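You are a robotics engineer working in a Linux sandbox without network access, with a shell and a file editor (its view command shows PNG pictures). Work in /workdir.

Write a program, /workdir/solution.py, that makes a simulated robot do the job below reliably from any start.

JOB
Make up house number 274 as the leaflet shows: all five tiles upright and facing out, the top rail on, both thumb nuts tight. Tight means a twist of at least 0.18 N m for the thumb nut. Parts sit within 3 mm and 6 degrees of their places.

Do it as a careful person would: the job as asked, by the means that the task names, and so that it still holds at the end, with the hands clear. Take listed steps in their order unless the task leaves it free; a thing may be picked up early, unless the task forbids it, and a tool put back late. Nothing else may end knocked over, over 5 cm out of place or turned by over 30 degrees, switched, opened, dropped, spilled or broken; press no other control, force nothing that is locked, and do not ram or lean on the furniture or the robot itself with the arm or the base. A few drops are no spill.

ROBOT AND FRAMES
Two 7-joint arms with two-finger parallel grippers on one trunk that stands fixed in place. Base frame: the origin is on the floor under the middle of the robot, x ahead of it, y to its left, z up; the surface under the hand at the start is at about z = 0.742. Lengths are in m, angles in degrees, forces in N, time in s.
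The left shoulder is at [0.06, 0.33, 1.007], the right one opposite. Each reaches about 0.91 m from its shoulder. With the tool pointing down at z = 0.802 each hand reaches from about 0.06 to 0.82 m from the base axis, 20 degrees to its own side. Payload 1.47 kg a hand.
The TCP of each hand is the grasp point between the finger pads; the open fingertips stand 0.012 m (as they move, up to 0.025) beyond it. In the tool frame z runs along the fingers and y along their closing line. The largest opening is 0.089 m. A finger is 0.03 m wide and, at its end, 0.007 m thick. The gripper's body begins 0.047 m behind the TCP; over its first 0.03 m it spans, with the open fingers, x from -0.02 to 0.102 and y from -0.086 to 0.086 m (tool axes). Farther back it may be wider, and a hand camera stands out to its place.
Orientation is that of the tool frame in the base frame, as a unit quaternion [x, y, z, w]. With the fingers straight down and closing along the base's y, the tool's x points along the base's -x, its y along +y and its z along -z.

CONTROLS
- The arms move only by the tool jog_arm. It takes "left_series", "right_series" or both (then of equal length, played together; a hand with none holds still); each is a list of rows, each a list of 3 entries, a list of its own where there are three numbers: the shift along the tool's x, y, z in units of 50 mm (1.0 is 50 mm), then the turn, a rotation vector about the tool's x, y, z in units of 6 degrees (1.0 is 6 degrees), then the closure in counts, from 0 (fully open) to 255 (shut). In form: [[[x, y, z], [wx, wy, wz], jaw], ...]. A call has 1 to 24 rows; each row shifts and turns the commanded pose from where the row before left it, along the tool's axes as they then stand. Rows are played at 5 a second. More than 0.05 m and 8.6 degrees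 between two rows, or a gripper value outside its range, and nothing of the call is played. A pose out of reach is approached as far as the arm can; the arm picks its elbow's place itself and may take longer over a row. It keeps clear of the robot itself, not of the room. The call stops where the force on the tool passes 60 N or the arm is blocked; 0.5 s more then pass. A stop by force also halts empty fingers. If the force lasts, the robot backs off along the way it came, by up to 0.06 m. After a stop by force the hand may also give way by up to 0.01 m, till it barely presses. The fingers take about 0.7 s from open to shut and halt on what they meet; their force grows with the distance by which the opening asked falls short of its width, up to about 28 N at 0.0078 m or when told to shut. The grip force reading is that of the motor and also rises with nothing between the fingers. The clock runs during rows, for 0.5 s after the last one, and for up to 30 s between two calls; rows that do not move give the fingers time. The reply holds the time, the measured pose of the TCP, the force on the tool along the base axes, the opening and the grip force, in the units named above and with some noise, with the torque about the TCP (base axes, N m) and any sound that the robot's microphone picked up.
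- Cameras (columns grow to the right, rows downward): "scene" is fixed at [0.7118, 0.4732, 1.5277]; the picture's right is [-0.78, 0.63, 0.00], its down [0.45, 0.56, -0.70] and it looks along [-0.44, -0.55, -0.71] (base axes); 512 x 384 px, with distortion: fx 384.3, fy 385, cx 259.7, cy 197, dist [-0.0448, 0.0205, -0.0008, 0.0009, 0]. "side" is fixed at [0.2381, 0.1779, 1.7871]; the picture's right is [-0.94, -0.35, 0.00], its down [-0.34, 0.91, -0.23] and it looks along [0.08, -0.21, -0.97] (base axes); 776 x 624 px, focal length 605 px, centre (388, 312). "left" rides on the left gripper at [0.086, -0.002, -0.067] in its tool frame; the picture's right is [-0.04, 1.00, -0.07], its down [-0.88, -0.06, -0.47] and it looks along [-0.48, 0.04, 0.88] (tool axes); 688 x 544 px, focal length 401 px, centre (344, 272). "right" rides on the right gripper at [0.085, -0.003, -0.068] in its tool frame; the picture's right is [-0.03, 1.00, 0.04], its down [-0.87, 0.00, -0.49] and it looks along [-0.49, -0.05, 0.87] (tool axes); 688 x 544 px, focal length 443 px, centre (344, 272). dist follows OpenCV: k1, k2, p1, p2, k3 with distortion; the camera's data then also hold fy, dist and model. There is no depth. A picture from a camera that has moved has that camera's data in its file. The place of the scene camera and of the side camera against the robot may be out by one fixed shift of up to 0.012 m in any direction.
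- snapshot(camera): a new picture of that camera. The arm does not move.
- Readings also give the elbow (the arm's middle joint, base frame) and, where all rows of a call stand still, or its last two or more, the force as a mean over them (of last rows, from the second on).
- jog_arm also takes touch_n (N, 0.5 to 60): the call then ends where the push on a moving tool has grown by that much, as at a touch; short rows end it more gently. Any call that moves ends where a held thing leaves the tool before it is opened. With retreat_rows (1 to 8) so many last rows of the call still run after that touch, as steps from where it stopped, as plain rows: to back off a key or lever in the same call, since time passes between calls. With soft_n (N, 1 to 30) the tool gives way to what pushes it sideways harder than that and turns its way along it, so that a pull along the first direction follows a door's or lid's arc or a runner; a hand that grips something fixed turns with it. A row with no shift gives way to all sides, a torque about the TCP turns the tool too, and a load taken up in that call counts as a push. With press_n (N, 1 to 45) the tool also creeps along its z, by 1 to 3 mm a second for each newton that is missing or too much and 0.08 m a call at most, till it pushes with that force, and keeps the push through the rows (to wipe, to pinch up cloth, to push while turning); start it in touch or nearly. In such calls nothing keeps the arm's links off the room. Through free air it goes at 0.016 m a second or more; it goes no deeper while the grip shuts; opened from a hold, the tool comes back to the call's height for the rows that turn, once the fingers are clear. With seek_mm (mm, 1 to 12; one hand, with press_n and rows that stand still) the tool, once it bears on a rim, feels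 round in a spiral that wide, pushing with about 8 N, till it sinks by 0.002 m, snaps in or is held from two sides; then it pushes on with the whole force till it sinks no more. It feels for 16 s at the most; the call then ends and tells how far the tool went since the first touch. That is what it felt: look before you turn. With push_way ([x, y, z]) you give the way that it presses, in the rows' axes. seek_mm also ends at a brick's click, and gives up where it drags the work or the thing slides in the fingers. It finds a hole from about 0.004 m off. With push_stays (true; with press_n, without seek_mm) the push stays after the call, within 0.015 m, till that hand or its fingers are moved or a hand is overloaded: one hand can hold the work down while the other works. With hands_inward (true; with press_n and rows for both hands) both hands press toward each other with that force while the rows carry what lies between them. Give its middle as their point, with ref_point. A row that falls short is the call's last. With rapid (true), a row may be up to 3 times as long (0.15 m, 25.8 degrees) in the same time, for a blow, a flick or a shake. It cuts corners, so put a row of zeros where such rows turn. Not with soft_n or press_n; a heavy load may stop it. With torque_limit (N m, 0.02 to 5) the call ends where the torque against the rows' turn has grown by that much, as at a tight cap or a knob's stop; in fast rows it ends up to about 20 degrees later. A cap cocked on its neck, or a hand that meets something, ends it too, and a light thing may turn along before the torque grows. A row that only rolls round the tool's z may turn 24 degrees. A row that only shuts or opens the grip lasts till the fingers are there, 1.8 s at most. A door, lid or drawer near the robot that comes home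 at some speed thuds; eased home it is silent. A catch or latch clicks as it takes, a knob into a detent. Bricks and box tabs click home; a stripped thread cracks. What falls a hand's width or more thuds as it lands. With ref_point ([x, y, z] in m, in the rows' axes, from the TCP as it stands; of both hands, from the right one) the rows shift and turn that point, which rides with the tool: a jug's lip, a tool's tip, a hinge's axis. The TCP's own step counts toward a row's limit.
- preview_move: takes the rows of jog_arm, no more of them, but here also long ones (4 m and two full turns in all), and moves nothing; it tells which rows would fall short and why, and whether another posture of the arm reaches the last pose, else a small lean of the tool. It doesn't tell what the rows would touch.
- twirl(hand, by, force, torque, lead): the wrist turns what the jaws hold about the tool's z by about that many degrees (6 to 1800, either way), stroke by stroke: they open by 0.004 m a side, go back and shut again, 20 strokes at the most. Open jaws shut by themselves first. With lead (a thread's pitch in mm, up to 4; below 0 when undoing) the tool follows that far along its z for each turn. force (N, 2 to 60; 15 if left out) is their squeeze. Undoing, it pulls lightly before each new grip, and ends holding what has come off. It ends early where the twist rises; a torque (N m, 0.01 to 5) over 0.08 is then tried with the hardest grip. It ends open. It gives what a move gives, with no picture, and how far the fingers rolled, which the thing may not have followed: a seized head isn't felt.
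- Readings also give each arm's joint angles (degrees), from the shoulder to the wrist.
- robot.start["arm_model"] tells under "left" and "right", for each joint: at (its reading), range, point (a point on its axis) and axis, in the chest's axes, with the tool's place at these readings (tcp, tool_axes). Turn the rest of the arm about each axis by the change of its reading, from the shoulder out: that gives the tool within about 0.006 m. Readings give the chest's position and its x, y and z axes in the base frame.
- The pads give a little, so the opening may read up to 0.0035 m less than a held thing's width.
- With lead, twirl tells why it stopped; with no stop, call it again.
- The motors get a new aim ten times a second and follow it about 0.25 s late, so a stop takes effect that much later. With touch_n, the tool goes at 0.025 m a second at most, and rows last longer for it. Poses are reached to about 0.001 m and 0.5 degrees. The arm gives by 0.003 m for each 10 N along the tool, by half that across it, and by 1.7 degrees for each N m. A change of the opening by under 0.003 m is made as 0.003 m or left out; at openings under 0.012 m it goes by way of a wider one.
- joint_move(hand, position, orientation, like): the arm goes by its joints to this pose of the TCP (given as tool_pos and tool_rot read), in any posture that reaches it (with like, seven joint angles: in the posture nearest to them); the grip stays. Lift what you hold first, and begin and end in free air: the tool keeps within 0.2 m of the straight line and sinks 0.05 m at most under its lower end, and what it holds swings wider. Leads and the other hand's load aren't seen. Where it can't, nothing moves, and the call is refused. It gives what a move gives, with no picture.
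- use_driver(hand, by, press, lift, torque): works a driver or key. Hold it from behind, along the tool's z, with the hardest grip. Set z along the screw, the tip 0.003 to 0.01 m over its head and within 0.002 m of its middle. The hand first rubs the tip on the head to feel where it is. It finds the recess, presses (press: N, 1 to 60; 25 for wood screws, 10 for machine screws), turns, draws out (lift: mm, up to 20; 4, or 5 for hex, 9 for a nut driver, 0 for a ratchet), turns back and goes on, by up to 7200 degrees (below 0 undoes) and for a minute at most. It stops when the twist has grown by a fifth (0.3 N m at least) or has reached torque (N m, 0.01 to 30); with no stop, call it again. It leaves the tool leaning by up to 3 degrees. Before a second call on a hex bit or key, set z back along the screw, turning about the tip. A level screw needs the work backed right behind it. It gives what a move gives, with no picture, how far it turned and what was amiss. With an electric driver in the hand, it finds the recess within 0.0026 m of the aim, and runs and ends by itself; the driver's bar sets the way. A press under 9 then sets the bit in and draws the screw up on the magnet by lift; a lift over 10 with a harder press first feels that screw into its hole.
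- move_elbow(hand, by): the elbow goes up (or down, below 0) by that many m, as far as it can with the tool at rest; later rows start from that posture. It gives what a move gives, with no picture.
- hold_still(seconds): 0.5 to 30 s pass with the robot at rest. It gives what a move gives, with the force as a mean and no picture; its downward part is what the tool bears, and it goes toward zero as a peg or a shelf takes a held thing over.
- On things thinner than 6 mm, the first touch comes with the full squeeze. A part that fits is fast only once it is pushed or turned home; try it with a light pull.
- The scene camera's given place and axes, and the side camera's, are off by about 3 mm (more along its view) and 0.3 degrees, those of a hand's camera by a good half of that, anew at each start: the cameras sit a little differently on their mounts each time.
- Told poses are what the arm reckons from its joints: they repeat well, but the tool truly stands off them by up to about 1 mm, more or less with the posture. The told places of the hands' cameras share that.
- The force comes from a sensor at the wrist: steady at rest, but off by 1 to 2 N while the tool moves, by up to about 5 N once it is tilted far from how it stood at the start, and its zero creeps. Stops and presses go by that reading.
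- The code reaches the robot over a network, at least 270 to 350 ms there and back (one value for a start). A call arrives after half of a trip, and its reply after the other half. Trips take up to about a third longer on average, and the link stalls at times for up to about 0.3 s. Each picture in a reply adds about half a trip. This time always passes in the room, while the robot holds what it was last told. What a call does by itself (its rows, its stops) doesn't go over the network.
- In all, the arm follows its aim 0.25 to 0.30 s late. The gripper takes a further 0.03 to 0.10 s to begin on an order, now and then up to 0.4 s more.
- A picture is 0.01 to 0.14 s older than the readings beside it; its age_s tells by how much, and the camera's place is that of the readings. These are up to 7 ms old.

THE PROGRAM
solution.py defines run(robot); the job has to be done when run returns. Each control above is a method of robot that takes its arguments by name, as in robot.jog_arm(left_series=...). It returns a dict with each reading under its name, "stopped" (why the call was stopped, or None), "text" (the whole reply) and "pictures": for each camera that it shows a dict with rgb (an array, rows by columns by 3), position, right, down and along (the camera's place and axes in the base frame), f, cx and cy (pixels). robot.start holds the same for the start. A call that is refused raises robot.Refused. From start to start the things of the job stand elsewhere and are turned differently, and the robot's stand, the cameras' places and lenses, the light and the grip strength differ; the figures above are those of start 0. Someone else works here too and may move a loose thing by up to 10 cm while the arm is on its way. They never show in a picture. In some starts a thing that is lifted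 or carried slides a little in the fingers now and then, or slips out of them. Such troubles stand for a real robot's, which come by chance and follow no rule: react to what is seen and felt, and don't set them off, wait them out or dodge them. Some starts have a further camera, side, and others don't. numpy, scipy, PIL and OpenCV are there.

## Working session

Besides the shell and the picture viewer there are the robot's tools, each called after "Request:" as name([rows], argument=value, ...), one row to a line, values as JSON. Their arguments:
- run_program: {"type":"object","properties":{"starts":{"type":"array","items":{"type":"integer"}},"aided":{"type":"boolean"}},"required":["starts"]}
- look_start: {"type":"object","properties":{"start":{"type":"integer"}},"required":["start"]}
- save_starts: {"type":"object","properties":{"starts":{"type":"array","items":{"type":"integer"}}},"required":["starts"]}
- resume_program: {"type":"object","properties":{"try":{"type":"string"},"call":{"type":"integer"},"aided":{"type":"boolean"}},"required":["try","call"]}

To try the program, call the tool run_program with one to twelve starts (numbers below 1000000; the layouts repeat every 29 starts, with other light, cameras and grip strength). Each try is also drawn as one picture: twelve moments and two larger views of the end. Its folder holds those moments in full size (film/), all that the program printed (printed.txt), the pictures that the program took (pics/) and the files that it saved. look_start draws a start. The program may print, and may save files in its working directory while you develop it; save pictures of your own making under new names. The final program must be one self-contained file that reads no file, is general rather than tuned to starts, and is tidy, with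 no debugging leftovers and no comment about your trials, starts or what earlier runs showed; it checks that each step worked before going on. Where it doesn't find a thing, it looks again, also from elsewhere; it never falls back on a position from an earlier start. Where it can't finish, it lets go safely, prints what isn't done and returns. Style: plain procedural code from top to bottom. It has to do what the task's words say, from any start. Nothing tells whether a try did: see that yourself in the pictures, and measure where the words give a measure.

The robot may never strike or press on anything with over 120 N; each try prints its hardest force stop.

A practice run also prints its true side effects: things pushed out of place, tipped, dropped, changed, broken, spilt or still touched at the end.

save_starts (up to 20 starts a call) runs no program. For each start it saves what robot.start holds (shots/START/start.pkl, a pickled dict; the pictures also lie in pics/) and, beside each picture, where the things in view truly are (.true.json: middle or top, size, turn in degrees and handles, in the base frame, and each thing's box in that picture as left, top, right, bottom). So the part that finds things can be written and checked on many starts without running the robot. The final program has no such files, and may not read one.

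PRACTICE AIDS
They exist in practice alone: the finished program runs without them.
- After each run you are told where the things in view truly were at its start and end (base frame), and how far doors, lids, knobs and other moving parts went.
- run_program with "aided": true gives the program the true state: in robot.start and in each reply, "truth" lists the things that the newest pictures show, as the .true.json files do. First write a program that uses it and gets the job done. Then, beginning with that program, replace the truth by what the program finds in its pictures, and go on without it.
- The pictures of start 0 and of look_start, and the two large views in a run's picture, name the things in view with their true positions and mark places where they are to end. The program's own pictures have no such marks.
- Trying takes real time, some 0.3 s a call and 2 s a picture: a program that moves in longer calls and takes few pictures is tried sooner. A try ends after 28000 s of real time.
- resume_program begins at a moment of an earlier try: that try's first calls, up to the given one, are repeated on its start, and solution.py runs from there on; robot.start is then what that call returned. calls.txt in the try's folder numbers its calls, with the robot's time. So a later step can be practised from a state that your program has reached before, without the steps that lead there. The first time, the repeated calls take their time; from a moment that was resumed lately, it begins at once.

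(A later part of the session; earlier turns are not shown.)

```bash
cd /workdir && cat parts/50_find.py parts/55_survey.py; cat dev/x_log.py dev/x_1.py dev/x_slip.py dev/x_inj.py dev/x_inj2.py
```

```text
# ---------------------------------------------------------------- finding the parts

def warmth(view):
    """Wood, clay and brass against the grey room."""
    logs = np.log(blurred(view["rgb"].astype(np.float32), 1) + 8)
    ratio = logs[..., 0] - logs[..., 2]
    return np.clip((ratio - np.percentile(ratio, 35) - 0.1) / 0.4, 0, 2)


def darkness(view):
    """Narrow black things."""
    light = np.log(blurred(view["rgb"].astype(np.float32).mean(2), 1.5) + 4)
    size = int(view["f"] * 0.045 / (camera(view)[2, 3] - world["table"]))
    return np.clip(cv2.morphologyEx(light, cv2.MORPH_BLACKHAT, np.ones((size, size))) / 0.6, 0, 1) * (warmth(view) < 0.5)


def change(view):
    """Where a picture differs from the first one that was taken from about the same place."""
    old = min(world["first views"], key=lambda item: np.dot(gap(camera(item), camera(view)), (1, 0.01)))
    corners = camera(view)[:3, 3] * (X + Y) + world["table"] * Z + 0.1 * spokes(4)
    warp = cv2.getPerspectiveTransform(*(np.float32(project(item, corners)) for item in (old, view)))
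    before = tones(view).copy()
    cv2.warpPerspective(tones(old), warp, before.shape[1::-1], before, borderMode=cv2.BORDER_TRANSPARENT)
    ratio = blurred(np.log(tones(view) / before), 1.5)
    return np.clip(norm(ratio - 0.7 * ratio.mean(2, keepdims=True)) / 0.05 - 0.6, 0, 1)


def patches(views, feature, size, count, others=(), cell=0.003):
    """Poses on the table where an oblong (length, width, height in mm) stands out most by the feature."""
    length, width, height = np.array(size) * MM * world["scale"]
    grid = np.stack(np.meshgrid(np.arange(0.12, 1.08, cell), np.arange(-0.95, 0.65, cell), world["table"] + height,
                                indexing="ij"), -1)[:, :, 0]
    total, weight = np.zeros((2, *grid.shape[:2]), np.float32)
    for view in views:
        pixels = project(view, grid)
        seen = in_picture(view, pixels)
        seen[seen] = in_sight(view, grid[seen], others)
        steep = seen * unit(camera(view)[:3, 3] - grid)[..., 2] ** 6
        total += steep * sample(feature(view), pixels)
        weight += steep
    plan = total / (weight + 0.02)
    reach = int(length / 2 / cell) + 8
    offsets = np.stack(np.meshgrid(*[np.arange(-reach, reach + 1) * cell] * 2, indexing="ij"), -1)
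    yaws = np.arange(0, 180, 3 if length > 0.1 else 15)
    responses = []
    for yaw in yaws:
        beyond = np.abs(offsets @ turn_about(Z, yaw)[:2, :2]) - [length / 2, width / 2]
        core = beyond.max(2) <= 0
        rims = [(beyond[..., k] > 0.003) & (beyond[..., k] < 0.014) & (beyond[..., 1 - k] <= 0) for k in (0, 1)]
        responses.append(cv2.filter2D(plan, -1, core / core.sum() - sum(rim / rim.sum() for rim in rims) / 2))
    best, yaw_index = np.max(responses, 0), np.argmax(responses, 0)
    found = []
    for _ in range(count):
        if best.max() < 0.08:
            break
        at = np.unravel_index(best.argmax(), best.shape)
        found.append(pose(grid[at] - height * Z, turn_about(Z, yaws[yaw_index[at]])))
        best[(np.abs(apply(inverse(found[-1]), grid))[..., :2] < [0.7 * length, 0.7 * width + 0.005]).all(2)] = 0
    return found


def on_part(body, x, y, z):
    """The pose at a nominal place (mm) of a body."""
    return body["pose"] @ pose(np.array([x, y, z]) * MM * world["scale"])


def half_turned(matrix):
    return matrix @ pose(rotation=turn_about(Z, 180))


def facing_robot(matrix):
    return matrix if matrix[:3, 1] @ matrix[:3, 3] > 0 else half_turned(matrix)


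def fitted(outline, start, views, sigmas, **traits):
    body = {"shape": outline, "pose": start, **traits}
    views = [view for view in views if in_picture(view, project(view, start[:3, 3]), -40)]
    search(body, views, sigmas, everything())
    refine(body, views, sigmas, everything())
    middle = apply(placement(body), outline["boxes"][:1].mean(2))
    buried = all(hidden(middle, camera(view)[:3, 3], everything())[0] for view in views)
    body["fit"] = 0.0 if buried else agreement(body, views, everything())
    return body


def find_frame(views):
    """Finds the stand with its frame, and from them the kit's scale and the table's height."""
    starts = patches(views, lambda view: np.minimum(2 * warmth(view) + darkness(view), 1), (360, 70, 15), 9)
    starts = [facing_robot(start) @ pose(back * Y) for start in starts for back in (0, 0.025)]
    for scales in ((0.95, 1.0, 1.05), np.arange(0.91, 1.11, 0.024)):
        trials = [fitted(FRAME, start, views, spread(14, 10, 7, 0, 0, 3), scale=scale)
                  for start in starts for scale in scales]
        best = max(trials, key=lambda trial: trial["fit"])
        starts = [shifted(best["pose"], (TABLE - best["pose"][2, 3]) / 2 * Z)]
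    world["scale"], world["table"] = best["scale"], best["pose"][2, 3]
    world["frame"] = {"shape": FRAME, "pose": best["pose"]}
    world["things"] += [world["frame"]]
    calibrate(everything(), views, (8, 5, 3, 2))
    return agreement(world["frame"], views, everything()) > 0.55


def best_places(outline, views, feature, size, count):
    """Fits a shape to the likeliest patches on the table; the best fit comes first."""
    sigmas = spread(3 + size[0] / 30, 3 + size[1] / 8, 0, 0, 0, 3)
    trials = [fitted(outline, facing_robot(start), views, sigmas)
              for start in patches(views, feature, size, count, everything())
              if gap(start, world["frame"]["pose"])[0] < 0.7]
    found = []
    for body in sorted(trials, key=lambda trial: -trial["fit"]):
        if body["fit"] > 0.52 and all(gap(body["pose"], item["pose"])[0] > 0.015 for item in found + everything()):
            found.append(body)
    return found


def find_holders(views):
    return best_places(HOLDER, views, warmth, (288, 56, 20), 5)


def find_rails(views):
    return best_places(RAIL, views, darkness, (320, 20, 11), 3)


def find_nuts(views):
    return [body for body in best_places(NUT, views, warmth, (22, 22, 11), 8) if is_brass_ring(body, views)]


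def is_brass_ring(nut, views):
    """Whether the top is evenly yellow round a darker hole, in most pictures that show it."""
    spots = apply(placement(nut), (np.vstack([7.5 * spokes(24), 0 * Z]) + 12.8 * Z) * MM)
    votes = []
    for view in views:
        if in_sight(view, spots, everything()).all():
            logs = np.log(sample(view["rgb"], project(view, spots)[None])[0] + 8.0)
            red, green, blue = np.median(logs[:-1], 0)
            votes.append(green - blue > 0.2 and red > green - 0.1 and red - logs[-1, 0] > 0.1 and logs[:-1, 0].std() < 0.2)
    return 2 * sum(votes) >= max(len(votes), 1)


def likelihood(body, near):
    return body["fit"] - 0.3 * gap(body["pose"], near)[0]


def find_dropped(outline, views, near):
    """Fits a shape in its ways of resting, on the table or on other things, where the table has changed near a pose."""
    screens = [body for body in everything() if body["shape"] is not HOLDER and body["shape"] is not FRAME]
    trials, random = [], np.random.default_rng(0)
    for size, height, rotation in outline.get("restings", ()):
        spots = sorted(patches(views, change, size, 20, screens), key=lambda spot: gap(spot, near)[0])
        for spot, yaw, free in itertools.product(spots[:8], outline["yaws"], (0, 1)):
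            start = spot @ pose((height + 12 * free) * MM * world["scale"] * Z, turn_about(Z, yaw) @ rotation)
            sigmas = spread(9, 9, 7 * free, 9 * free, 9 * free, 7).reshape(2, 3) @ np.abs(rotation)
            trials.append(fitted(outline, start, views, sigmas.ravel()))
    for sigmas in [spread(*[size] * 6) for size in (6, 4, 2)]:
        for trial in 4 * sorted(trials, key=lambda trial: -likelihood(trial, near))[:8]:
            rival = fitted(outline, trial["pose"] @ nudge(random.normal(0, sigmas)), views, sigmas)
            if rival["fit"] > trial["fit"] + 0.02:
                trial.update(rival)
    return [dict(trial, dropped=True) for trial in trials]


def find_leaflet(views):
    """Finds the leaflet that leans behind the frame, so that the hands can keep off it."""
    turns = [pose(rotation=turn_about(Z, yaw) @ turn_about(X, -LEAFLET_LEAN)) for yaw in range(-28, 29, 4)]
    places = np.array([on_part(world["frame"], x, y, 5) @ turned
                       for x in range(-280, 281, 20) for y in range(40, 360, 10) for turned in turns])
    points, tangents = LEAFLET["edges"][::25, 0], LEAFLET["edges"][::25, 1]
    total = np.zeros(len(places))
    for view in views:
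        here, there = (project(view, p @ places[:, :3, :3].transpose(0, 2, 1) + places[:, None, :3, 3])
                       for p in (points, points + MM * tangents))
        tx, ty = np.moveaxis(unit(there - here), -1, 0)
        field = sample(edge_field(view, 6), here)
        total += ((field[..., 0] * (ty * ty - tx * tx) - field[..., 1] * 2 * tx * ty) * in_picture(view, here)).sum(1)
    trials = [fitted(LEAFLET, places[total.argmax()], views, spread(20, 8, 1, 1, 0, 2), scale=scale)
              for scale in (0.92, 0.96, 1.0, 1.04, 1.08)]
    return dict(max(trials, key=lambda body: body["fit"]), shape=EASEL)


def overview(shift):
    """Pictures of the whole work area from high above, by each hand in turn."""
    stations = {"right": [(0.48, -0.22, 22), (0.70, -0.18, 29), (0.65, -0.48, 29), (0.48, -0.58, 22)],
                "left": [(0.48, 0.02, 22), (0.69, 0.03, 29), (0.69, 0.28, 29), (0.48, 0.28, 22)]}
    views = []
    for hand, places in stations.items():
        get_ready(hand, OPEN)
        for x, y, lean in places:
            rotation = pointing(0, lean)
            travel(hand, pose(np.array([x, y, 1.23]) + shift - rotation @ mount(hand)[:3, 3], rotation))
            views.append(photo(hand))
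    return views


def survey():
    """Finds every part of the kit; if one is missing, it looks again from other places."""
    views = [as_view(hand, rig["robot"].start["pictures"][hand], width(hand)) for hand in HANDS]
    for hand in HANDS:
        glide(hand, aloft(hand, tool(hand), 1.12, 0.05), 0.04)
    for shift in OVERVIEW_SHIFTS:
        views += overview(shift)
        world.update(scale=1.0, table=TABLE, things=[])
        for hand in HANDS:
            trim_by_fingers(hand, views)
        if not find_frame(views):
            continue
        world["things"] += [find_leaflet(views)]
        world["things"] += find_holders(views)[:2]
        world["things"] += [{"shape": TILE, "pose": on_part(holder, x, 0, SLOT_FLOOR + 40), "holder": holder}
                            for holder in of_shape(HOLDER) for x in SLOTS]
        world["things"] += find_rails(views)[:1]
        world["things"] += find_nuts(views)[:2]
        if [len(of_shape(outline)) for outline in (HOLDER, RAIL, NUT)] == [2, 1, 2]:
            world["first views"] = views[len(HANDS):]
            return views
    raise RuntimeError("the frame, the two holders, the rail and the two nuts were not all found")


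import time as _time
_logf = open("log.txt", "w")
_depth = [0]
_t0 = _time.time()
_n = [0]
_beat = [_time.process_time()]
_LIMIT = [1500]
def _watch():
    import os, sys, faulthandler
    for _ in range(100000):
        _ev.wait(2)
        if _time.process_time() - _beat[0] > 240 or _time.time() - _t0 > _LIMIT[0]:
            _logf.write("WATCHDOG\n"); _logf.flush(); faulthandler.dump_traceback(_logf); os._exit(3)
import threading as _th
_ev = _th.Event()
_th.Thread(target=_watch, daemon=True).start()
def _fmt(v):
    if isinstance(v, np.ndarray):
        if v.shape == (4, 4):
            R = v[:3, :3]
            up = R[:, 2] * (1 if R[2, 2] > 0 else -1)
            return "<%.1f %.1f %.1f y%.1f t%.1f@%d>" % (*(v[:3, 3] * 1000), heading(R[:, 0]), angle_between(up, Z), heading(R[:, 2]))
        return str(np.round(v, 4).tolist()) if v.size < 8 else "arr"
        if "shape" in v:
            n = [k for k in ("TILE", "HOLDER", "FRAME", "RAIL", "NUT", "EASEL") if globals()[k] is v["shape"]]
            return "%s%s%s%s" % (n[0] if n else "?", v.get("face", ""), _fmt(v["pose"]), " fit%.2f" % v["fit"] if "fit" in v else "")
        if "rgb" in v: return "view%s" % v.get("n", "")
        return "{" + " ".join("%s=%s" % (k, _fmt(x)) for k, x in v.items()) + "}"
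    if isinstance(v, (list, tuple)): return "[" + ", ".join(_fmt(x) for x in v[:6]) + ("..%d" % len(v) if len(v) > 6 else "") + "]"
    if isinstance(v, float): return "%.4g" % v
    if callable(v): return v.__name__
    return str(v)
def log(*a):
    _logf.write("%s%s\n" % (" " * _depth[0], " ".join(_fmt(x) for x in a))); _logf.flush()
def _wrap(name):
    f = globals()[name]
    def g(*a, **k):
        log(">" + name, *a, *([k] if k else []), "  [t%.0f r%.0f]" % (rig["readings"]["time_s"], _time.time() - _t0)); _depth[0] += 1
        try: r = f(*a, **k)
        finally: _depth[0] -= 1
        log("<" + name, r, *[x for x in a if isinstance(x, dict) and "shape" in x])
        return r
    globals()[name] = g
_call = call
def call(control, **k):
    _beat[0] = _time.process_time()
    try: r = _call(control, **k)
    except Exception as e:
        _n[0] += 1; log("#%d" % _n[0], control, "REFUSED", str(e)[:200]); raise
    _n[0] += 1
    h = k.get("hand") or k.get("camera") or ("left" if "left_series" in k else "right")
    o = {a: (len(b) if "series" in a else b) for a, b in k.items()}
    if "left_tool_pos" in r:
        extra = [l for l in r["text"].split("\n") if not l.startswith(("left_", "right_", "time_s", "chest", "left joints allow", "right joints allow"))]
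        log("#%d" % _n[0], control, o, tool(h), "w%.1f" % (width(h) * 1000), "F", np.round(reading(h, "contact_force"), 1), "T", np.round(reading(h, "ft_torque"), 2), "q", np.round(reading(h, "joint angles")).astype(int), "|".join(extra)[:400])
    else: log("#%d" % _n[0], control, o, r["text"][:300] if control != "snapshot" else "")
    return r
_photo = photo
_meta = {}
def photo(hand):
    import pickle, copy
    v = _photo(hand); v["n"] = _n[0]
    names = {id(globals()[k]): k for k in ("TILE", "HOLDER", "FRAME", "RAIL", "NUT", "EASEL")}
    idx = {id(b): i for i, b in enumerate(world["things"])}
    _meta[_n[0]] = dict(hand=hand, opening=v["opening"], scale=world["scale"], table=world["table"], trims={h: rig[h]["trim"] for h in HANDS}, mounts={h: rig[h]["mount"] for h in HANDS},
        held={h: idx.get(id(rig[h]["held"])) for h in HANDS}, asked={h: rig[h]["opening"] for h in HANDS},
        things=[{k: (names[id(x)] if k == "shape" else idx.get(id(x)) if k == "holder" else copy.deepcopy(x)) for k, x in b.items()} for b in world["things"]])
    pickle.dump(_meta, open("meta.pkl", "wb"))
    return v
for _name in "survey find_frame find_holders find_rails find_nuts find_leaflet look_at travel read_tiles plan plan_strokes take reach_for find_again set_tile set_rail set_nut set_on_table run_down fit_tile fit_rail fit_nut line_up still_there see_in_hand see_seat sink show deliver likeliest_place inspect meet put_down is_home push_home check_work".split():
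    if _name in globals(): _wrap(_name)
cv2.setNumThreads(1)
_LIMIT[0] = 4500
_slip = {"arm": None}
_call2 = call
def call(control, **k):
    "practice only: opens the jaws once during a carry, after so many rows"
    h = "left" if "left_series" in k else "right"
    if control == "jog_arm" and _slip["arm"] is not None and rig[h]["held"] and len(k) == 1:
        rows = k[h + "_series"]
        if _slip["arm"] < len(rows):
            n = _slip["arm"]; _slip["arm"] = None
            c = int(255 * (1 - (width(h) + 0.008) / OPEN))
            log("INJECT", rig[h]["held"])
            _call2(control, **{h + "_series": (rows[:n] + [[r[0], r[1], c] for r in rows[n:n + 2]] + [[[0, 0, 0], [0, 0, 0], c]] * 2)[:24]})
            r = _call2(control, **{h + "_series": [[[0, 0, 0], [0, 0, 0], 255]] * 2})
            r["stopped"] = "the held thing left the tool"
            return r
        _slip["arm"] -= len(rows)
    return _call2(control, **k)
_LIMIT[0] = 7000
_want = [None]
_take0 = take
def take(body, move):
    r = _take0(body, move)
    if r and _want[0] is not None:
        _slip["arm"], _want[0] = _want[0], None
    return r
def run(robot):
    set_up(robot)
    rng = np.random.default_rng(int(abs(robot.start["left_tool_pos"][0]) * 1e4) + _SEED)
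    read_tiles(survey())
    for name, fit, index, inject in _STEPS:
        _want[0] = int(rng.integers(0, 14)) if inject else None
        try:
            globals()[fit](index)
            print(name, "ok")
        except RuntimeError as e:
            print(name, "FAILED", e); log("FAILED", str(e))
            clear_away()
        _slip["arm"] = None
    clear_away()
_SEED = 0
_STEPS = [("s0", "fit_tile", 0, 1), ("s4", "fit_tile", 4, 0), ("2", "fit_tile", 1, 1), ("7", "fit_tile", 2, 0), ("4", "fit_tile", 3, 1)]
_SEED = 1
_STEPS = [("s0", "fit_tile", 0, 0), ("s4", "fit_tile", 4, 1), ("2", "fit_tile", 1, 0), ("7", "fit_tile", 2, 0), ("4", "fit_tile", 3, 0), ("rail", "fit_rail", 0, 1), ("n0", "fit_nut", 0, 1), ("n1", "fit_nut", 1, 1), ("chk", "_check", 0, 0)]
_call3 = call
def call(control, **k):
    r = _call3(control, **k)
    if control == "snapshot" and "truth" in r:
        t = r["truth"]; t = t["things"] if isinstance(t, dict) else t
        rig["truth"] = t
        log("TRUTH", "; ".join("%s %s y%s" % (x["name"], x.get("centre"), x.get("yaw")) for x in t if "nut" in x["name"] or "rail" in x["name"]))
    return r
def _check(i):
    for nut in of_shape(NUT):
        if nut["pose"][2, 3] < world["table"] + 0.08: continue
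        seat = min((on_part(of_shape(RAIL)[0], x, 0, RAIL_TOP) for x in STUDS), key=lambda end: gap(end, nut["pose"])[0])
        out = []
        for k in range(2):
            is_home(nut, seat)
            out += [(x.get("centre"), x.get("yaw")) for x in rig["truth"] if "nut" in x["name"] and norm(np.array(x["centre"]) - seat[:3, 3]) < .03]
            if k == 0: out.append(run_down(nut, seat, 0.18))
        print("recheck", out)
```

```bash
cd /workdir; cat dev/twist.py dev/strokes.py dev/nutstat.py dev/h.sh dev/c.sh dev/sub.py
```

```text
import re,sys,glob,numpy as np
for d in sorted(g for a in sys.argv[1:] for g in glob.glob('/workdir/runs/'+a+'*')):
    o=[];R=[]
    for l in open(d+'/log.txt'):
        if '<plan_strokes' in l:R=[];h=re.search(r'hold=<\S+ \S+ \S+ \S+ t(\d+)',l)[1]
        if 'jog_arm' in l and ' T [' in l:R.append((eval(re.search(r' T (\[.*?\])',l)[1])[2],'torque grew' in l,float(re.search(r' y(\S+)',l[l.index('} <'):])[1]),float(re.search(r' w(\S+)',l)[1])))
        if '<run_down True' in l:
            o.append('l%s '%h+' '.join('%.2f/w%.1f/%.0fd'%(R[i+1][0]-R[i][0],R[i][3]-min(r[3] for r in R[-30:]),(R[i-1][2]-R[i][2]+30)%360-30) for i in range(len(R)-1) if R[i][1])[-45:])
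    if o:print(d.split('/')[-1],' | '.join(o))
import re,sys,glob,numpy as np
for d in sorted(g for a in sys.argv[1:] for g in glob.glob('/workdir/runs/'+a+'*')):
    o=[];on=False
    for l in open(d+'/log.txt'):
        if '<plan_strokes' in l:on=True;P=[];F=[];T=[];h=re.search(r'hold=<\S+ \S+ \S+ \S+ t(\d+).*angle=(\d+)',l).groups();st=''
        if on and 'torque_limit' in l:
            F.append(np.linalg.norm(eval(re.search(r'F (\[.*?\])',l)[1])));st+='S' if 'stopped' in l else '.'
        elif on and 'rapid' in l:P.append(list(map(float,re.search(r'} <(\S+) (\S+) (\S+)',l).groups())))
        if '<run_down' in l:
            on=False
            if P:o.append('l%s a%s %d%s d%.0f F%.0f %s'%(*h,st.count('.'),st.lstrip('.'),np.linalg.norm(np.array(P)-P[0],axis=1).max(),max(F),l.split()[1][0]))
    print(d.split('/')[-1],' | '.join(o))
import re,glob,sys
for f in sorted(sum([glob.glob('/workdir/runs/%s*/log.txt'%a) for a in sys.argv[1:]],[])):
    o=[];on=False
    for l in open(f):
        if '>set_nut' in l:on=True;o.append('||')
        if '<set_nut' in l:on=False
        if not on:continue
        m=re.search(r'#\d+ jog_arm \{(.*?)\} <(\S+) (\S+) (\S+) y\S+ t([\d.]+).*? w(\S+) F \[\S+ \S+ (\S+)\]',l)
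        if m:
            x,y,z,t,w,F=map(float,m.groups()[1:]);k=m[1]
            if 'touch_n=3' in k:p0=(x,y,z)
            elif 'soft' in k or 'seek' in k:o.append('%s(%.1f,%.1f)'%('soft' if 'soft' in k else 'seek',((x-p0[0])**2+(y-p0[1])**2)**.5,z-p0[2]))
            elif 'torque' in k:o.append('h%.1f'%(s+z-p0[2]));pull=True
            elif 'touch_n' in k and o[-1][0]=='h':o.append('%s;'%('OK' if F<-2.8 else 'no'))
        m=re.search(r'<sink (\S+)',l)
        if m:s=float(m[1])*1000;o.append('l%d s%.1f'%(round(t,-1),s))
    if o:print(f.split('/')[-2][4:],' '.join(o))
#!/bin/bash
# high-level log on one line per move
python3 - "$@" <<'P'
import sys,re
for d in sys.argv[1:]:
    o='== '+d
    for l in open('/workdir/runs/'+d+'/log.txt'):
        l=l.strip();m=re.match(r'#(\d+)',l)
        if m:
            n=m[1]
            if 'heard' in l:o+=' [#%s %s]'%(n,l[l.index('heard'):][:30])
            if re.search('leaves|left the|slip|REFUSED|blocked',l):o+=' [#%s %s]'%(n,l[-60:])
        if l.startswith('>take'):
            b=re.search(r'>take ([A-Z]+\w*)',l)[1];h=re.search(r'hold=<(\S+) \S+ \S+ y(\S+) t(\S+)@(\S+)>',l)
            o+='\n#%s %s %s y%d l%d%s w%.0f%s'%(n,b,re.search(r'hand=(\w)',l)[1],float(h[2]),float(h[3]),'' if abs((float(h[4])-float(h[2])+180)%360-180)<90 else '-',1000*float(re.search(r'width=(\S+)',l)[1]),'' if 'last=True' in l else ' via')
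        elif l.startswith('<sink'):o+=' s%.0f'%(1000*float(l.split()[1]))
        elif l.startswith('<show'):o+=' SHOW#%s(%s)'%(n,l[-3:])
        elif l.startswith('<is_home'):o+=' home%s(%s)'%(l.split()[1][0],l[-3:])
        elif l.startswith('<find_again'):o+=' FIND#%s(%s)'%(n,l[-3:])
        elif re.match('<(take|deliver|run_down) False',l):o+=' %sF#%s(%s)'%(l.split()[0][1:],n,l[-3:])
    print(o)
P
c () 
{ 
    f=runs/$1/log.txt;
    a=$(grep -n -m1 "#$2 " $f | cut -d: -f1);
    b=$(grep -n -m1 "#$3 " $f | cut -d: -f1);
    W=${4:-200} dev/l.sh $f $a $b
}
def sub(f,a,b):
    import glob
    f=glob.glob('/workdir/parts/%s*.py'%f)[0]
    s=open(f).read(); assert s.count(a)==1,(f,a,s.count(a)); open(f,'w').write(s.replace(a,b))

def between(f,a,b,new):
    import glob
    f=glob.glob('/workdir/parts/%s*.py'%f)[0];s=open(f).read();i=s.index(a);j=s.index(b,i) if b else len(s)
    open(f,'w').write(s[:i]+new+s[j:])
```

```bash
cd /workdir && ls runs | tail -30; d=$(ls -d runs/029_* | head -1); awk '/>run_down/{f=1} f{print} /<run_down/{exit}' $d/log.txt | cut -c1-330 | tail -32
```

```text
027_start37
027_start60
027_start89
027_start99
028_start10
028_start16
028_start22
028_start26
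028_start3
028_start4
029_start293
029_start294
029_start299
029_start300
029_start304
029_start308
029_start314
029_start316
030_start11
030_start20
030_start23
030_start25
030_start6
030_start7
031_start11
031_start16
031_start22
031_start25
031_start6
031_start7
  <reach_for True NUT<597.2 159.0 847.3 y70.8 t0.0@-153> fit0.76
  #245 jog_arm {left_series=2 touch_n=6} <596.2 159.5 868.5 y70.6 t0.4@143> w36.1 F [0.7, -0.2, -0.3] T [0.03, 0.1, 0.01] q [-6, 26, 27, 102, -14, 56, 98] 
  #246 jog_arm {left_series=13 torque_limit=0.28 rapid=True} <595.4 155.9 868.8 y-109.4 t0.3@-144> w24.4 F [1.9, -5.2, -0.5] T [-0.15, 0.1, 0.01] q [-30, 39, 60, 100, -37, 63, -68] 
  #247 jog_arm {left_series=13 rapid=True} <598.3 162.5 869.5 y71.0 t0.3@125> w36.1 F [0.6, -0.3, -0.6] T [0.04, 0.07, -0.01] q [-5, 26, 26, 102, -14, 56, 98] 
  #248 jog_arm {left_series=13 torque_limit=0.28 rapid=True} <595.1 154.0 868.8 y-109.7 t0.6@-107> w24.4 F [1.1, -5.2, -0.7] T [-0.15, 0.33, 0.01] q [-30, 39, 60, 101, -37, 63, -68] 
  #249 jog_arm {left_series=13 rapid=True} <598.9 164.1 868.3 y71.6 t0.7@54> w36.1 F [0.5, -0.5, -0.6] T [0.08, 0.08, -0.01] q [-5, 26, 26, 102, -14, 55, 98] 
  #250 jog_arm {left_series=13 torque_limit=0.28 rapid=True} <595.1 153.7 868.4 y-110.4 t1.2@-139> w23.1 F [0.1, -6.3, -0.6] T [-0.18, 0.46, -0.01] q [-30, 40, 60, 100, -37, 63, -69] 
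  #251 jog_arm {left_series=13 rapid=True} <599.5 164.2 869.9 y71.7 t1.2@47> w36.1 F [0.4, -0.6, -0.5] T [0.08, 0.06, 0.0] q [-6, 26, 26, 102, -15, 55, 99] 
  #252 jog_arm {left_series=13 torque_limit=0.28 rapid=True} <596.0 153.3 869.5 y-109.5 t0.9@-130> w22.9 F [-0.1, -5.9, -0.3] T [-0.19, 0.44, 0.01] q [-30, 40, 60, 100, -37, 63, -68] 
  #253 jog_arm {left_series=13 rapid=True} <598.5 165.4 868.6 y71.4 t0.9@49> w36.1 F [0.6, 0.1, -0.4] T [0.01, 0.09, 0.0] q [-6, 26, 26, 103, -15, 54, 98] 
  #254 jog_arm {left_series=13 torque_limit=0.28 rapid=True} <594.6 152.1 868.0 y-110.1 t0.9@-121> w23.1 F [2.3, -8.5, -0.5] T [-0.07, 0.44, -0.01] q [-30, 40, 60, 100, -37, 63, -68] 
  #255 jog_arm {left_series=13 rapid=True} <599.6 165.5 869.9 y71.9 t0.9@59> w36.1 F [0.5, 0.0, -0.7] T [0.01, 0.06, 0.0] q [-6, 26, 27, 102, -15, 55, 99] 
  #256 jog_arm {left_series=13 torque_limit=0.28 rapid=True} <596.1 153.1 868.5 y-110.0 t0.8@-99> w24.0 F [3.6, -8.1, -0.7] T [-0.09, 0.3, -0.03] q [-30, 39, 59, 100, -37, 62, -68] 
  #257 jog_arm {left_series=13 rapid=True} <598.7 165.7 869.5 y71.4 t0.8@99> w35.6 F [0.3, 0.3, -0.3] T [-0.03, 0.04, 0.0] q [-5, 26, 26, 102, -14, 56, 98] 
  #258 jog_arm {left_series=13 torque_limit=0.28 rapid=True} <595.3 152.5 868.1 y-109.7 t0.7@-106> w24.0 F [2.9, -7.8, -0.3] T [-0.14, 0.3, -0.01] q [-29, 38, 58, 101, -36, 62, -68] 
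  #259 jog_arm {left_series=13 rapid=True} <597.9 164.9 870.0 y71.5 t0.9@21> w36.1 F [0.2, -0.3, -0.2] T [0.05, 0.03, 0.0] q [-5, 25, 26, 103, -14, 54, 98] 
  #260 jog_arm {left_series=13 torque_limit=0.28 rapid=True} <596.7 153.6 869.0 y-110.0 t0.8@-145> w24.9 F [2.2, -7.3, -0.5] T [-0.1, 0.33, -0.02] q [-29, 39, 58, 100, -36, 63, -69] 
  #261 jog_arm {left_series=13 rapid=True} <597.6 163.9 868.9 y71.6 t0.7@74> w35.6 F [-0.1, -0.4, 0.1] T [0.05, -0.01, -0.01] q [-5, 26, 26, 102, -14, 55, 98] 
  #262 jog_arm {left_series=13 torque_limit=0.28 rapid=True} <595.5 153.4 867.7 y-109.9 t0.9@-130> w24.9 F [1.7, -7.8, -0.6] T [-0.16, 0.26, -0.01] q [-29, 38, 57, 100, -35, 62, -70] 
  #263 jog_arm {left_series=13 rapid=True} <600.0 166.1 870.3 y71.6 t1.0@35> w35.6 F [0.3, -0.4, -0.3] T [0.07, 0.03, -0.01] q [-4, 25, 25, 103, -14, 54, 98] 
  #264 jog_arm {left_series=13 torque_limit=0.28 rapid=True} <594.9 152.2 869.2 y-109.7 t0.8@-136> w23.1 F [1.0, -8.3, -0.2] T [-0.11, 0.34, -0.02] q [-28, 38, 56, 100, -34, 62, -70] 
  #265 jog_arm {left_series=13 rapid=True} <598.7 165.9 868.2 y71.0 t0.7@66> w36.3 F [0.5, -0.2, -0.7] T [0.04, 0.05, 0.0] q [-4, 25, 24, 103, -13, 55, 97] 
  #266 jog_arm {left_series=13 torque_limit=0.28 rapid=True} <596.0 153.1 867.5 y-109.5 t0.6@-122> w24.4 F [1.9, -6.9, -0.2] T [-0.11, 0.32, -0.02] q [-27, 37, 55, 101, -34, 61, -70] 
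  #267 jog_arm {left_series=13 rapid=True} <598.8 164.4 870.3 y71.4 t0.6@46> w36.3 F [0.7, 0.1, -0.4] T [0.0, 0.08, 0.0] q [-4, 25, 24, 103, -13, 55, 97] 
  #268 jog_arm {left_series=13 torque_limit=0.28 rapid=True} <599.2 156.3 870.2 y5.6 t1.0@47> w23.5 F [0.7, 1.7, 0.1] T [0.06, 0.0, -0.1] q [-10, 27, 33, 102, -18, 56, 36] stopped in row 7 (left hand): the torque grew by the amount asked; the commanded pose is now the measured one
  #269 jog_arm {left_series=6 rapid=True} <596.9 159.0 869.2 y71.2 t0.2@-99> w35.6 F [0.4, 0.2, -1.0] T [-0.01, 0.04, -0.01] q [0, 25, 20, 102, -10, 55, 96] 
  #270 jog_arm {left_series=21 torque_limit=0.28 rapid=False} <596.5 159.1 869.2 y70.2 t0.2@-144> w24.9 F [0.7, 0.6, -0.8] T [-0.12, -0.07, -0.28] q [0, 25, 21, 102, -10, 55, 95] stopped in row 4 (left hand): the torque grew by the amount asked; the commanded pose is now the measured one
  #271 jog_arm {left_series=2 rapid=True} <597.6 159.1 868.9 y71.4 t0.2@-144> w35.6 F [0.3, -0.1, -0.5] T [0.01, 0.05, -0.01] q [0, 25, 20, 102, -10, 55, 96] 
  #272 jog_arm {left_series=21 torque_limit=0.28 rapid=False} <597.0 159.4 869.3 y70.0 t0.0@0> w24.9 F [0.3, 0.4, -0.7] T [0.13, 0.16, -0.29] q [0, 25, 20, 102, -10, 55, 95] stopped in row 4 (left hand): the torque grew by the amount asked; the commanded pose is now the measured one
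  #273 jog_arm {left_series=2} <597.0 159.4 869.3 y70.8 t0.0@0> w31.7 F [0.5, 0.2, -0.9] T [-0.02, 0.06, -0.01] q [0, 25, 20, 102, -10, 55, 95] 
  #274 jog_arm {left_series=4} <596.9 159.8 909.4 y70.8 t0.1@-54> w31.7 F [0.2, 0.4, -1.0] T [-0.04, 0.03, -0.01] q [0, 22, 21, 100, -9, 60, 94] 
 <run_down True NUT<597.2 159.0 840.1 y70.8 t0.0@-153> fit0.76
```

```bash
cd /workdir && python3 dev/twist.py 029 031; python3 dev/strokes.py 027 029 031; grep -h recheck runs/031_*/printed.txt
```

```text
029_start293 l0 0.09/w0.6/66d 0.27/w2.0/1d 0.28/w2.0/1d | l40 0.10/w0.0/89d 0.11/w0.0/0d 0.15/w0.0/0d
029_start294 l0 0.27/w0.0/165d 0.09/w1.5/0d 0.12/w1.5/0d | l0 0.17/w0.0/170d 0.03/w1.1/0d 0.02/w1.1/0d
029_start299 l0 0.22/w0.0/16d 0.21/w0.0/17d 0.22/w0.0/17d | l40 0.07/w0.0/60d -0.05/w0.0/15d 0.08/w0.0/15d
029_start300 l0 2d -0.16/w0.3/38d -0.02/w1.0/1d -0.03/w1.0/0d | l50 -0.22/w0.0/61d -0.15/w0.3/19d 0.13/w0.0/17d
029_start304 l0 0.25/w0.0/142d 0.11/w0.0/10d 0.06/w0.4/10d | l0 0.07/w0.0/180d 0.13/w0.0/1d 0.07/w0.0/2d
029_start308 l20 0.32/w0.0/45d 0.19/w0.0/1d 0.27/w0.0/0d | l30 0.07/w0.0/44d 0.14/w0.0/1d 0.17/w0.0/1d
029_start314 l0 0.12/w2.2/93d 0.08/w1.9/8d 0.17/w1.9/1d | l50 0.09/w1.4/28d -0.02/w0.0/16d 0.11/w0.0/16d
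029_start316 l0 0.10/w0.5/153d 0.00/w0.5/21d 0.02/w0.5/21d | l50 -0.11/w0.3/46d -0.11/w0.3/0d -0.09/w0.3/0d
031_start16 l0 0.01/w0.3/141d 0.06/w0.3/10d 0.05/w0.3/10d | l0 -0.08/w0.3/11d 0.17/w0.3/8d 0.16/w0.0/9d
031_start22 l0 0.23/w0.0/142d 0.09/w0.0/6d 0.14/w0.0/6d | l0 0.38/w0.0/152d 0.35/w1.7/2d 0.37/w1.7/1d | l0 0.11/w0.0/2d 0.14/w0.0/5d 0.07/w0.0/6d | l0 0.26/w0.0/10d 0.32/w0.2/9d 0.23/w0.2/8d
031_start25 l0 0.15/w0.0/96d 0.19/w0.6/3d 0.08/w1.3/1d | l0 0.06/w0.0/3d 0.25/w0.4/1d 0.25/w0.4/0d
031_start6 l0 0/30d 0.24/w0.0/33d 0.03/w1.7/1d 0.05/w1.7/1d | l0 0.06/w0.0/2d 0.03/w0.0/0d 0.00/w0.0/0d
031_start7 l0 0.31/w0.0/154d 0.22/w0.0/19d 0.16/w0.0/19d | l0 0.38/w0.0/24d 0.07/w1.8/0d 0.19/w1.8/1d | l0 -0.04/w0.3/19d 0.22/w1.8/1d 0.30/w0.0/16d
027_start102 l0 a180 14SSS d2 F4 T | l50 a90 28SSS d3 F6 T
027_start106 l40 a90 24SSS d4 F3 T | l40 a120 18SSS d2 F3 T
027_start125 l0 a180 13SSS d1 F3 T
027_start140 
027_start37 l0 a180 12SSS d2 F4 T | l0 a180 12SSS d3 F5 T
027_start60 l0 a180 10SSS d4 F4 T | l40 a120 15SSS d3 F5 T
027_start89 l0 a180 10SSS d2 F4 T | l40 a120 15SSS d5 F4 T
027_start99 l0 a180 10SSS d2 F3 T | l40 a120 18S.S.SSS d4 F6 T
029_start293 l0 a180 11SSS d4 F9 T | l40 a90 21SSS d3 F5 T
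029_start294 l0 a180 12SSS d2 F2 T | l0 a180 12SSS d1 F3 T
029_start299 l0 a180 14SSS d2 F4 T | l40 a120 21SSS d3 F7 T
029_start300 l0 a180 15S.SS.SSS d9 F13 T | l50 a90 20SSS d6 F6 T
029_start304 l0 a180 12SSS d2 F3 T | l0 a180 12SSS d1 F2 T
029_start308 l20 a120 18SSS d3 F4 T | l30 a120 18SSS d3 F4 T
029_start314 l0 a180 10SSS d8 F8 T | l50 a90 20SSS d2 F3 T
029_start316 l0 a180 11SSS d1 F4 T | l50 a90 23SSS d3 F6 T
031_start11 
031_start16 l0 a180 10SSS d2 F3 T | l0 a180 0SSS d1 F1 T
031_start22 l0 a180 10SSS d2 F2 T | l0 a180 10SSS d2 F5 T | l0 a180 0SSS d0 F1 T | l0 a180 0SSS d1 F2 T
031_start25 l0 a180 7S d17 F25 F | l0 a180 8SSS d2 F4 T | l0 a180 0SSS d0 F2 T
031_start6 l0 a180 15SS.SSS d7 F10 T | l0 a180 0SSS d0 F1 T
031_start7 l0 a180 20S d10 F16 F | l0 a180 9SSS d1 F2 T | l0 a180 0SSS d0 F1 T | l0 a180 0SSS d2 F3 T
recheck [([0.608, -0.233, 0.861], -119.0), True, ([0.608, -0.233, 0.861], -119.0)]
recheck [([0.631, -0.199, 0.876], -166.0), True, ([0.631, -0.199, 0.876], -156.0)]
recheck [([0.668, 0.121, 0.876], 40.0), True, ([0.668, 0.121, 0.876], 37.0)]
recheck [([0.577, -0.217, 0.872], -161.0), True, ([0.577, -0.218, 0.872], -163.0)]
recheck [False]
recheck [([0.599, 0.076, 0.853], -127.0), True, ([0.599, 0.076, 0.853], -127.0)]
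recheck [([0.601, -0.267, 0.876], -132.0), True, ([0.601, -0.267, 0.876], -138.0)]
recheck [([0.61, 0.058, 0.876], -24.0), True, ([0.61, 0.058, 0.876], -25.0)]
```

```bash
cd /workdir && grep -h "heard" runs/0[23]*/log.txt | sed 's/.*heard/heard/' | cut -c1-60 | sort | uniq -c; for r in 031_start25 031_start7 029_start300 029_start314; do echo == $r; awk '/>run_down/{f=1} f{print} /<run_down/{exit}' runs/$r/log.txt | grep -E "rapid|reach_for True" | head -7 | sed 's/jog_arm {[a-z_]*=//; s/q \[.*\]//' | cut -c1-170; done
```

```text
      1 heard: crash
      1 heard: crash, thud
     34 heard: thud
      1 heard: thud, thud
      1 heard: thud, thud, thud, thud
      1 heard: thud|stopped in row 10 (right hand): the held thing l
      1 heard: thud|stopped in row 13 (right hand): the held thing l
      1 heard: thud|stops so far: 1|stopped in row 15 (left hand): t
== 031_start25
  <reach_for True NUT<576.2 -215.7 872.0 y98.0 t0.0@97> fit0.68
  #453 13 torque_limit=0.28 rapid=True} <575.8 -218.4 893.5 y-82.5 t0.3@-86> w26.9 F [0.3, -3.7, -0.6] T [0.07, 0.05, 0.01]  
  #454 13 rapid=True} <576.3 -212.3 894.8 y98.6 t0.4@67> w37.7 F [0.3, -0.3, -0.6] T [0.05, 0.05, -0.01]  
  #455 13 torque_limit=0.28 rapid=True} <576.5 -221.8 894.1 y-82.8 t0.1@-131> w26.9 F [-0.7, -6.7, 1.8] T [0.07, 0.16, 0.01]  
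  #456 13 rapid=True} <576.2 -210.0 893.1 y98.6 t0.3@-14> w37.7 F [0.3, -0.4, -0.8] T [0.06, 0.03, 0.01]  
  #457 13 torque_limit=0.28 rapid=True} <576.0 -224.1 892.6 y-83.2 t0.3@-158> w27.2 F [-1.0, -10.2, -0.8] T [0.09, 0.05, 0.04]  
  #458 13 rapid=True} <576.3 -207.9 894.9 y98.9 t0.4@67> w38.1 F [0.3, -0.5, -1.2] T [0.07, 0.05, 0.0]  
== 031_start7
  <reach_for True NUT<611.2 60.1 877.5 y58.8 t0.1@158> fit0.67
  #317 13 torque_limit=0.28 rapid=True} <610.1 59.7 899.5 y-121.9 t0.3@-124> w27.6 F [-0.1, -6.7, -0.2] T [0.19, -0.07, 0.02]  
  #318 13 rapid=True} <612.0 61.3 900.6 y59.6 t0.1@119> w39.6 F [-0.7, -1.3, -0.2] T [0.19, -0.12, 0.01]  
  #319 13 torque_limit=0.28 rapid=True} <609.2 57.5 899.6 y-121.7 t0.4@-117> w27.3 F [-1.1, -6.8, 0.6] T [0.14, -0.12, 0.01]  
  #320 13 rapid=True} <612.5 62.0 899.2 y59.3 t0.5@29> w39.3 F [-0.8, -1.6, -0.1] T [0.23, -0.13, 0.01]  
  #321 13 torque_limit=0.28 rapid=True} <608.1 56.2 898.8 y-122.3 t0.8@-167> w26.1 F [-2.3, -8.7, 0.0] T [0.23, 0.01, 0.01]  
  #322 13 rapid=True} <615.1 64.5 900.9 y59.7 t0.6@41> w39.3 F [-0.9, -0.8, -0.1] T [0.13, -0.15, 0.01]  
== 029_start300
  <reach_for True NUT<624.5 188.1 851.6 y70.6 t0.0@-145> fit0.76
  #278 13 torque_limit=0.28 rapid=True} <624.8 186.4 872.9 y-110.0 t0.2@-144> w23.8 F [2.9, -4.5, 0.3] T [-0.01, -0.02, 0.0]  
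  #279 13 rapid=True} <624.9 188.1 874.0 y70.7 t0.3@-171> w37.0 F [-0.5, -0.3, 0.6] T [0.04, -0.05, 0.0]  
  #280 13 torque_limit=0.28 rapid=True} <624.3 184.3 873.6 y-109.7 t0.6@-133> w23.8 F [2.4, -5.9, 0.0] T [-0.21, -0.02, 0.0]  
  #281 13 rapid=True} <624.5 192.6 873.8 y70.8 t0.4@91> w37.0 F [-0.1, 0.2, 0.1] T [-0.03, 0.04, -0.01]  
  #282 13 torque_limit=0.28 rapid=True} <624.4 182.3 873.7 y-109.8 t0.4@-88> w23.8 F [1.5, -6.1, 0.0] T [-0.12, 0.18, -0.02]  
  #283 13 rapid=True} <624.7 193.4 873.7 y71.1 t0.5@62> w37.0 F [-0.2, -0.4, 0.3] T [0.05, 0.0, -0.01]  
== 029_start314
  <reach_for True NUT<611.2 214.1 851.4 y70.0 t0.0@-65> fit0.80
  #288 13 torque_limit=0.28 rapid=True} <610.9 211.8 872.0 y-110.6 t0.6@-133> w24.1 F [0.0, -3.3, -0.1] T [-0.06, 0.08, 0.02]  
  #289 13 rapid=True} <611.4 213.6 872.9 y70.0 t0.3@-171> w37.2 F [0.3, -0.7, 0.4] T [0.05, 0.0, 0.0]  
  #290 13 torque_limit=0.28 rapid=True} <610.6 212.0 872.7 y-110.4 t0.5@-131> w24.4 F [1.1, -3.3, 0.4] T [-0.15, -0.01, 0.02]  
  #291 13 rapid=True} <611.8 214.0 872.7 y70.2 t0.3@170> w37.2 F [0.5, -0.3, -0.3] T [0.03, 0.04, 0.0]  
  #292 13 torque_limit=0.28 rapid=True} <610.6 211.6 872.0 y-110.2 t0.5@-118> w24.1 F [1.4, -3.4, -0.1] T [0.03, 0.05, 0.01]  
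  #293 13 rapid=True} <612.0 216.6 873.6 y70.5 t0.3@98> w37.2 F [0.3, -0.2, 0.0] T [0.02, 0.03, 0.0]  
```

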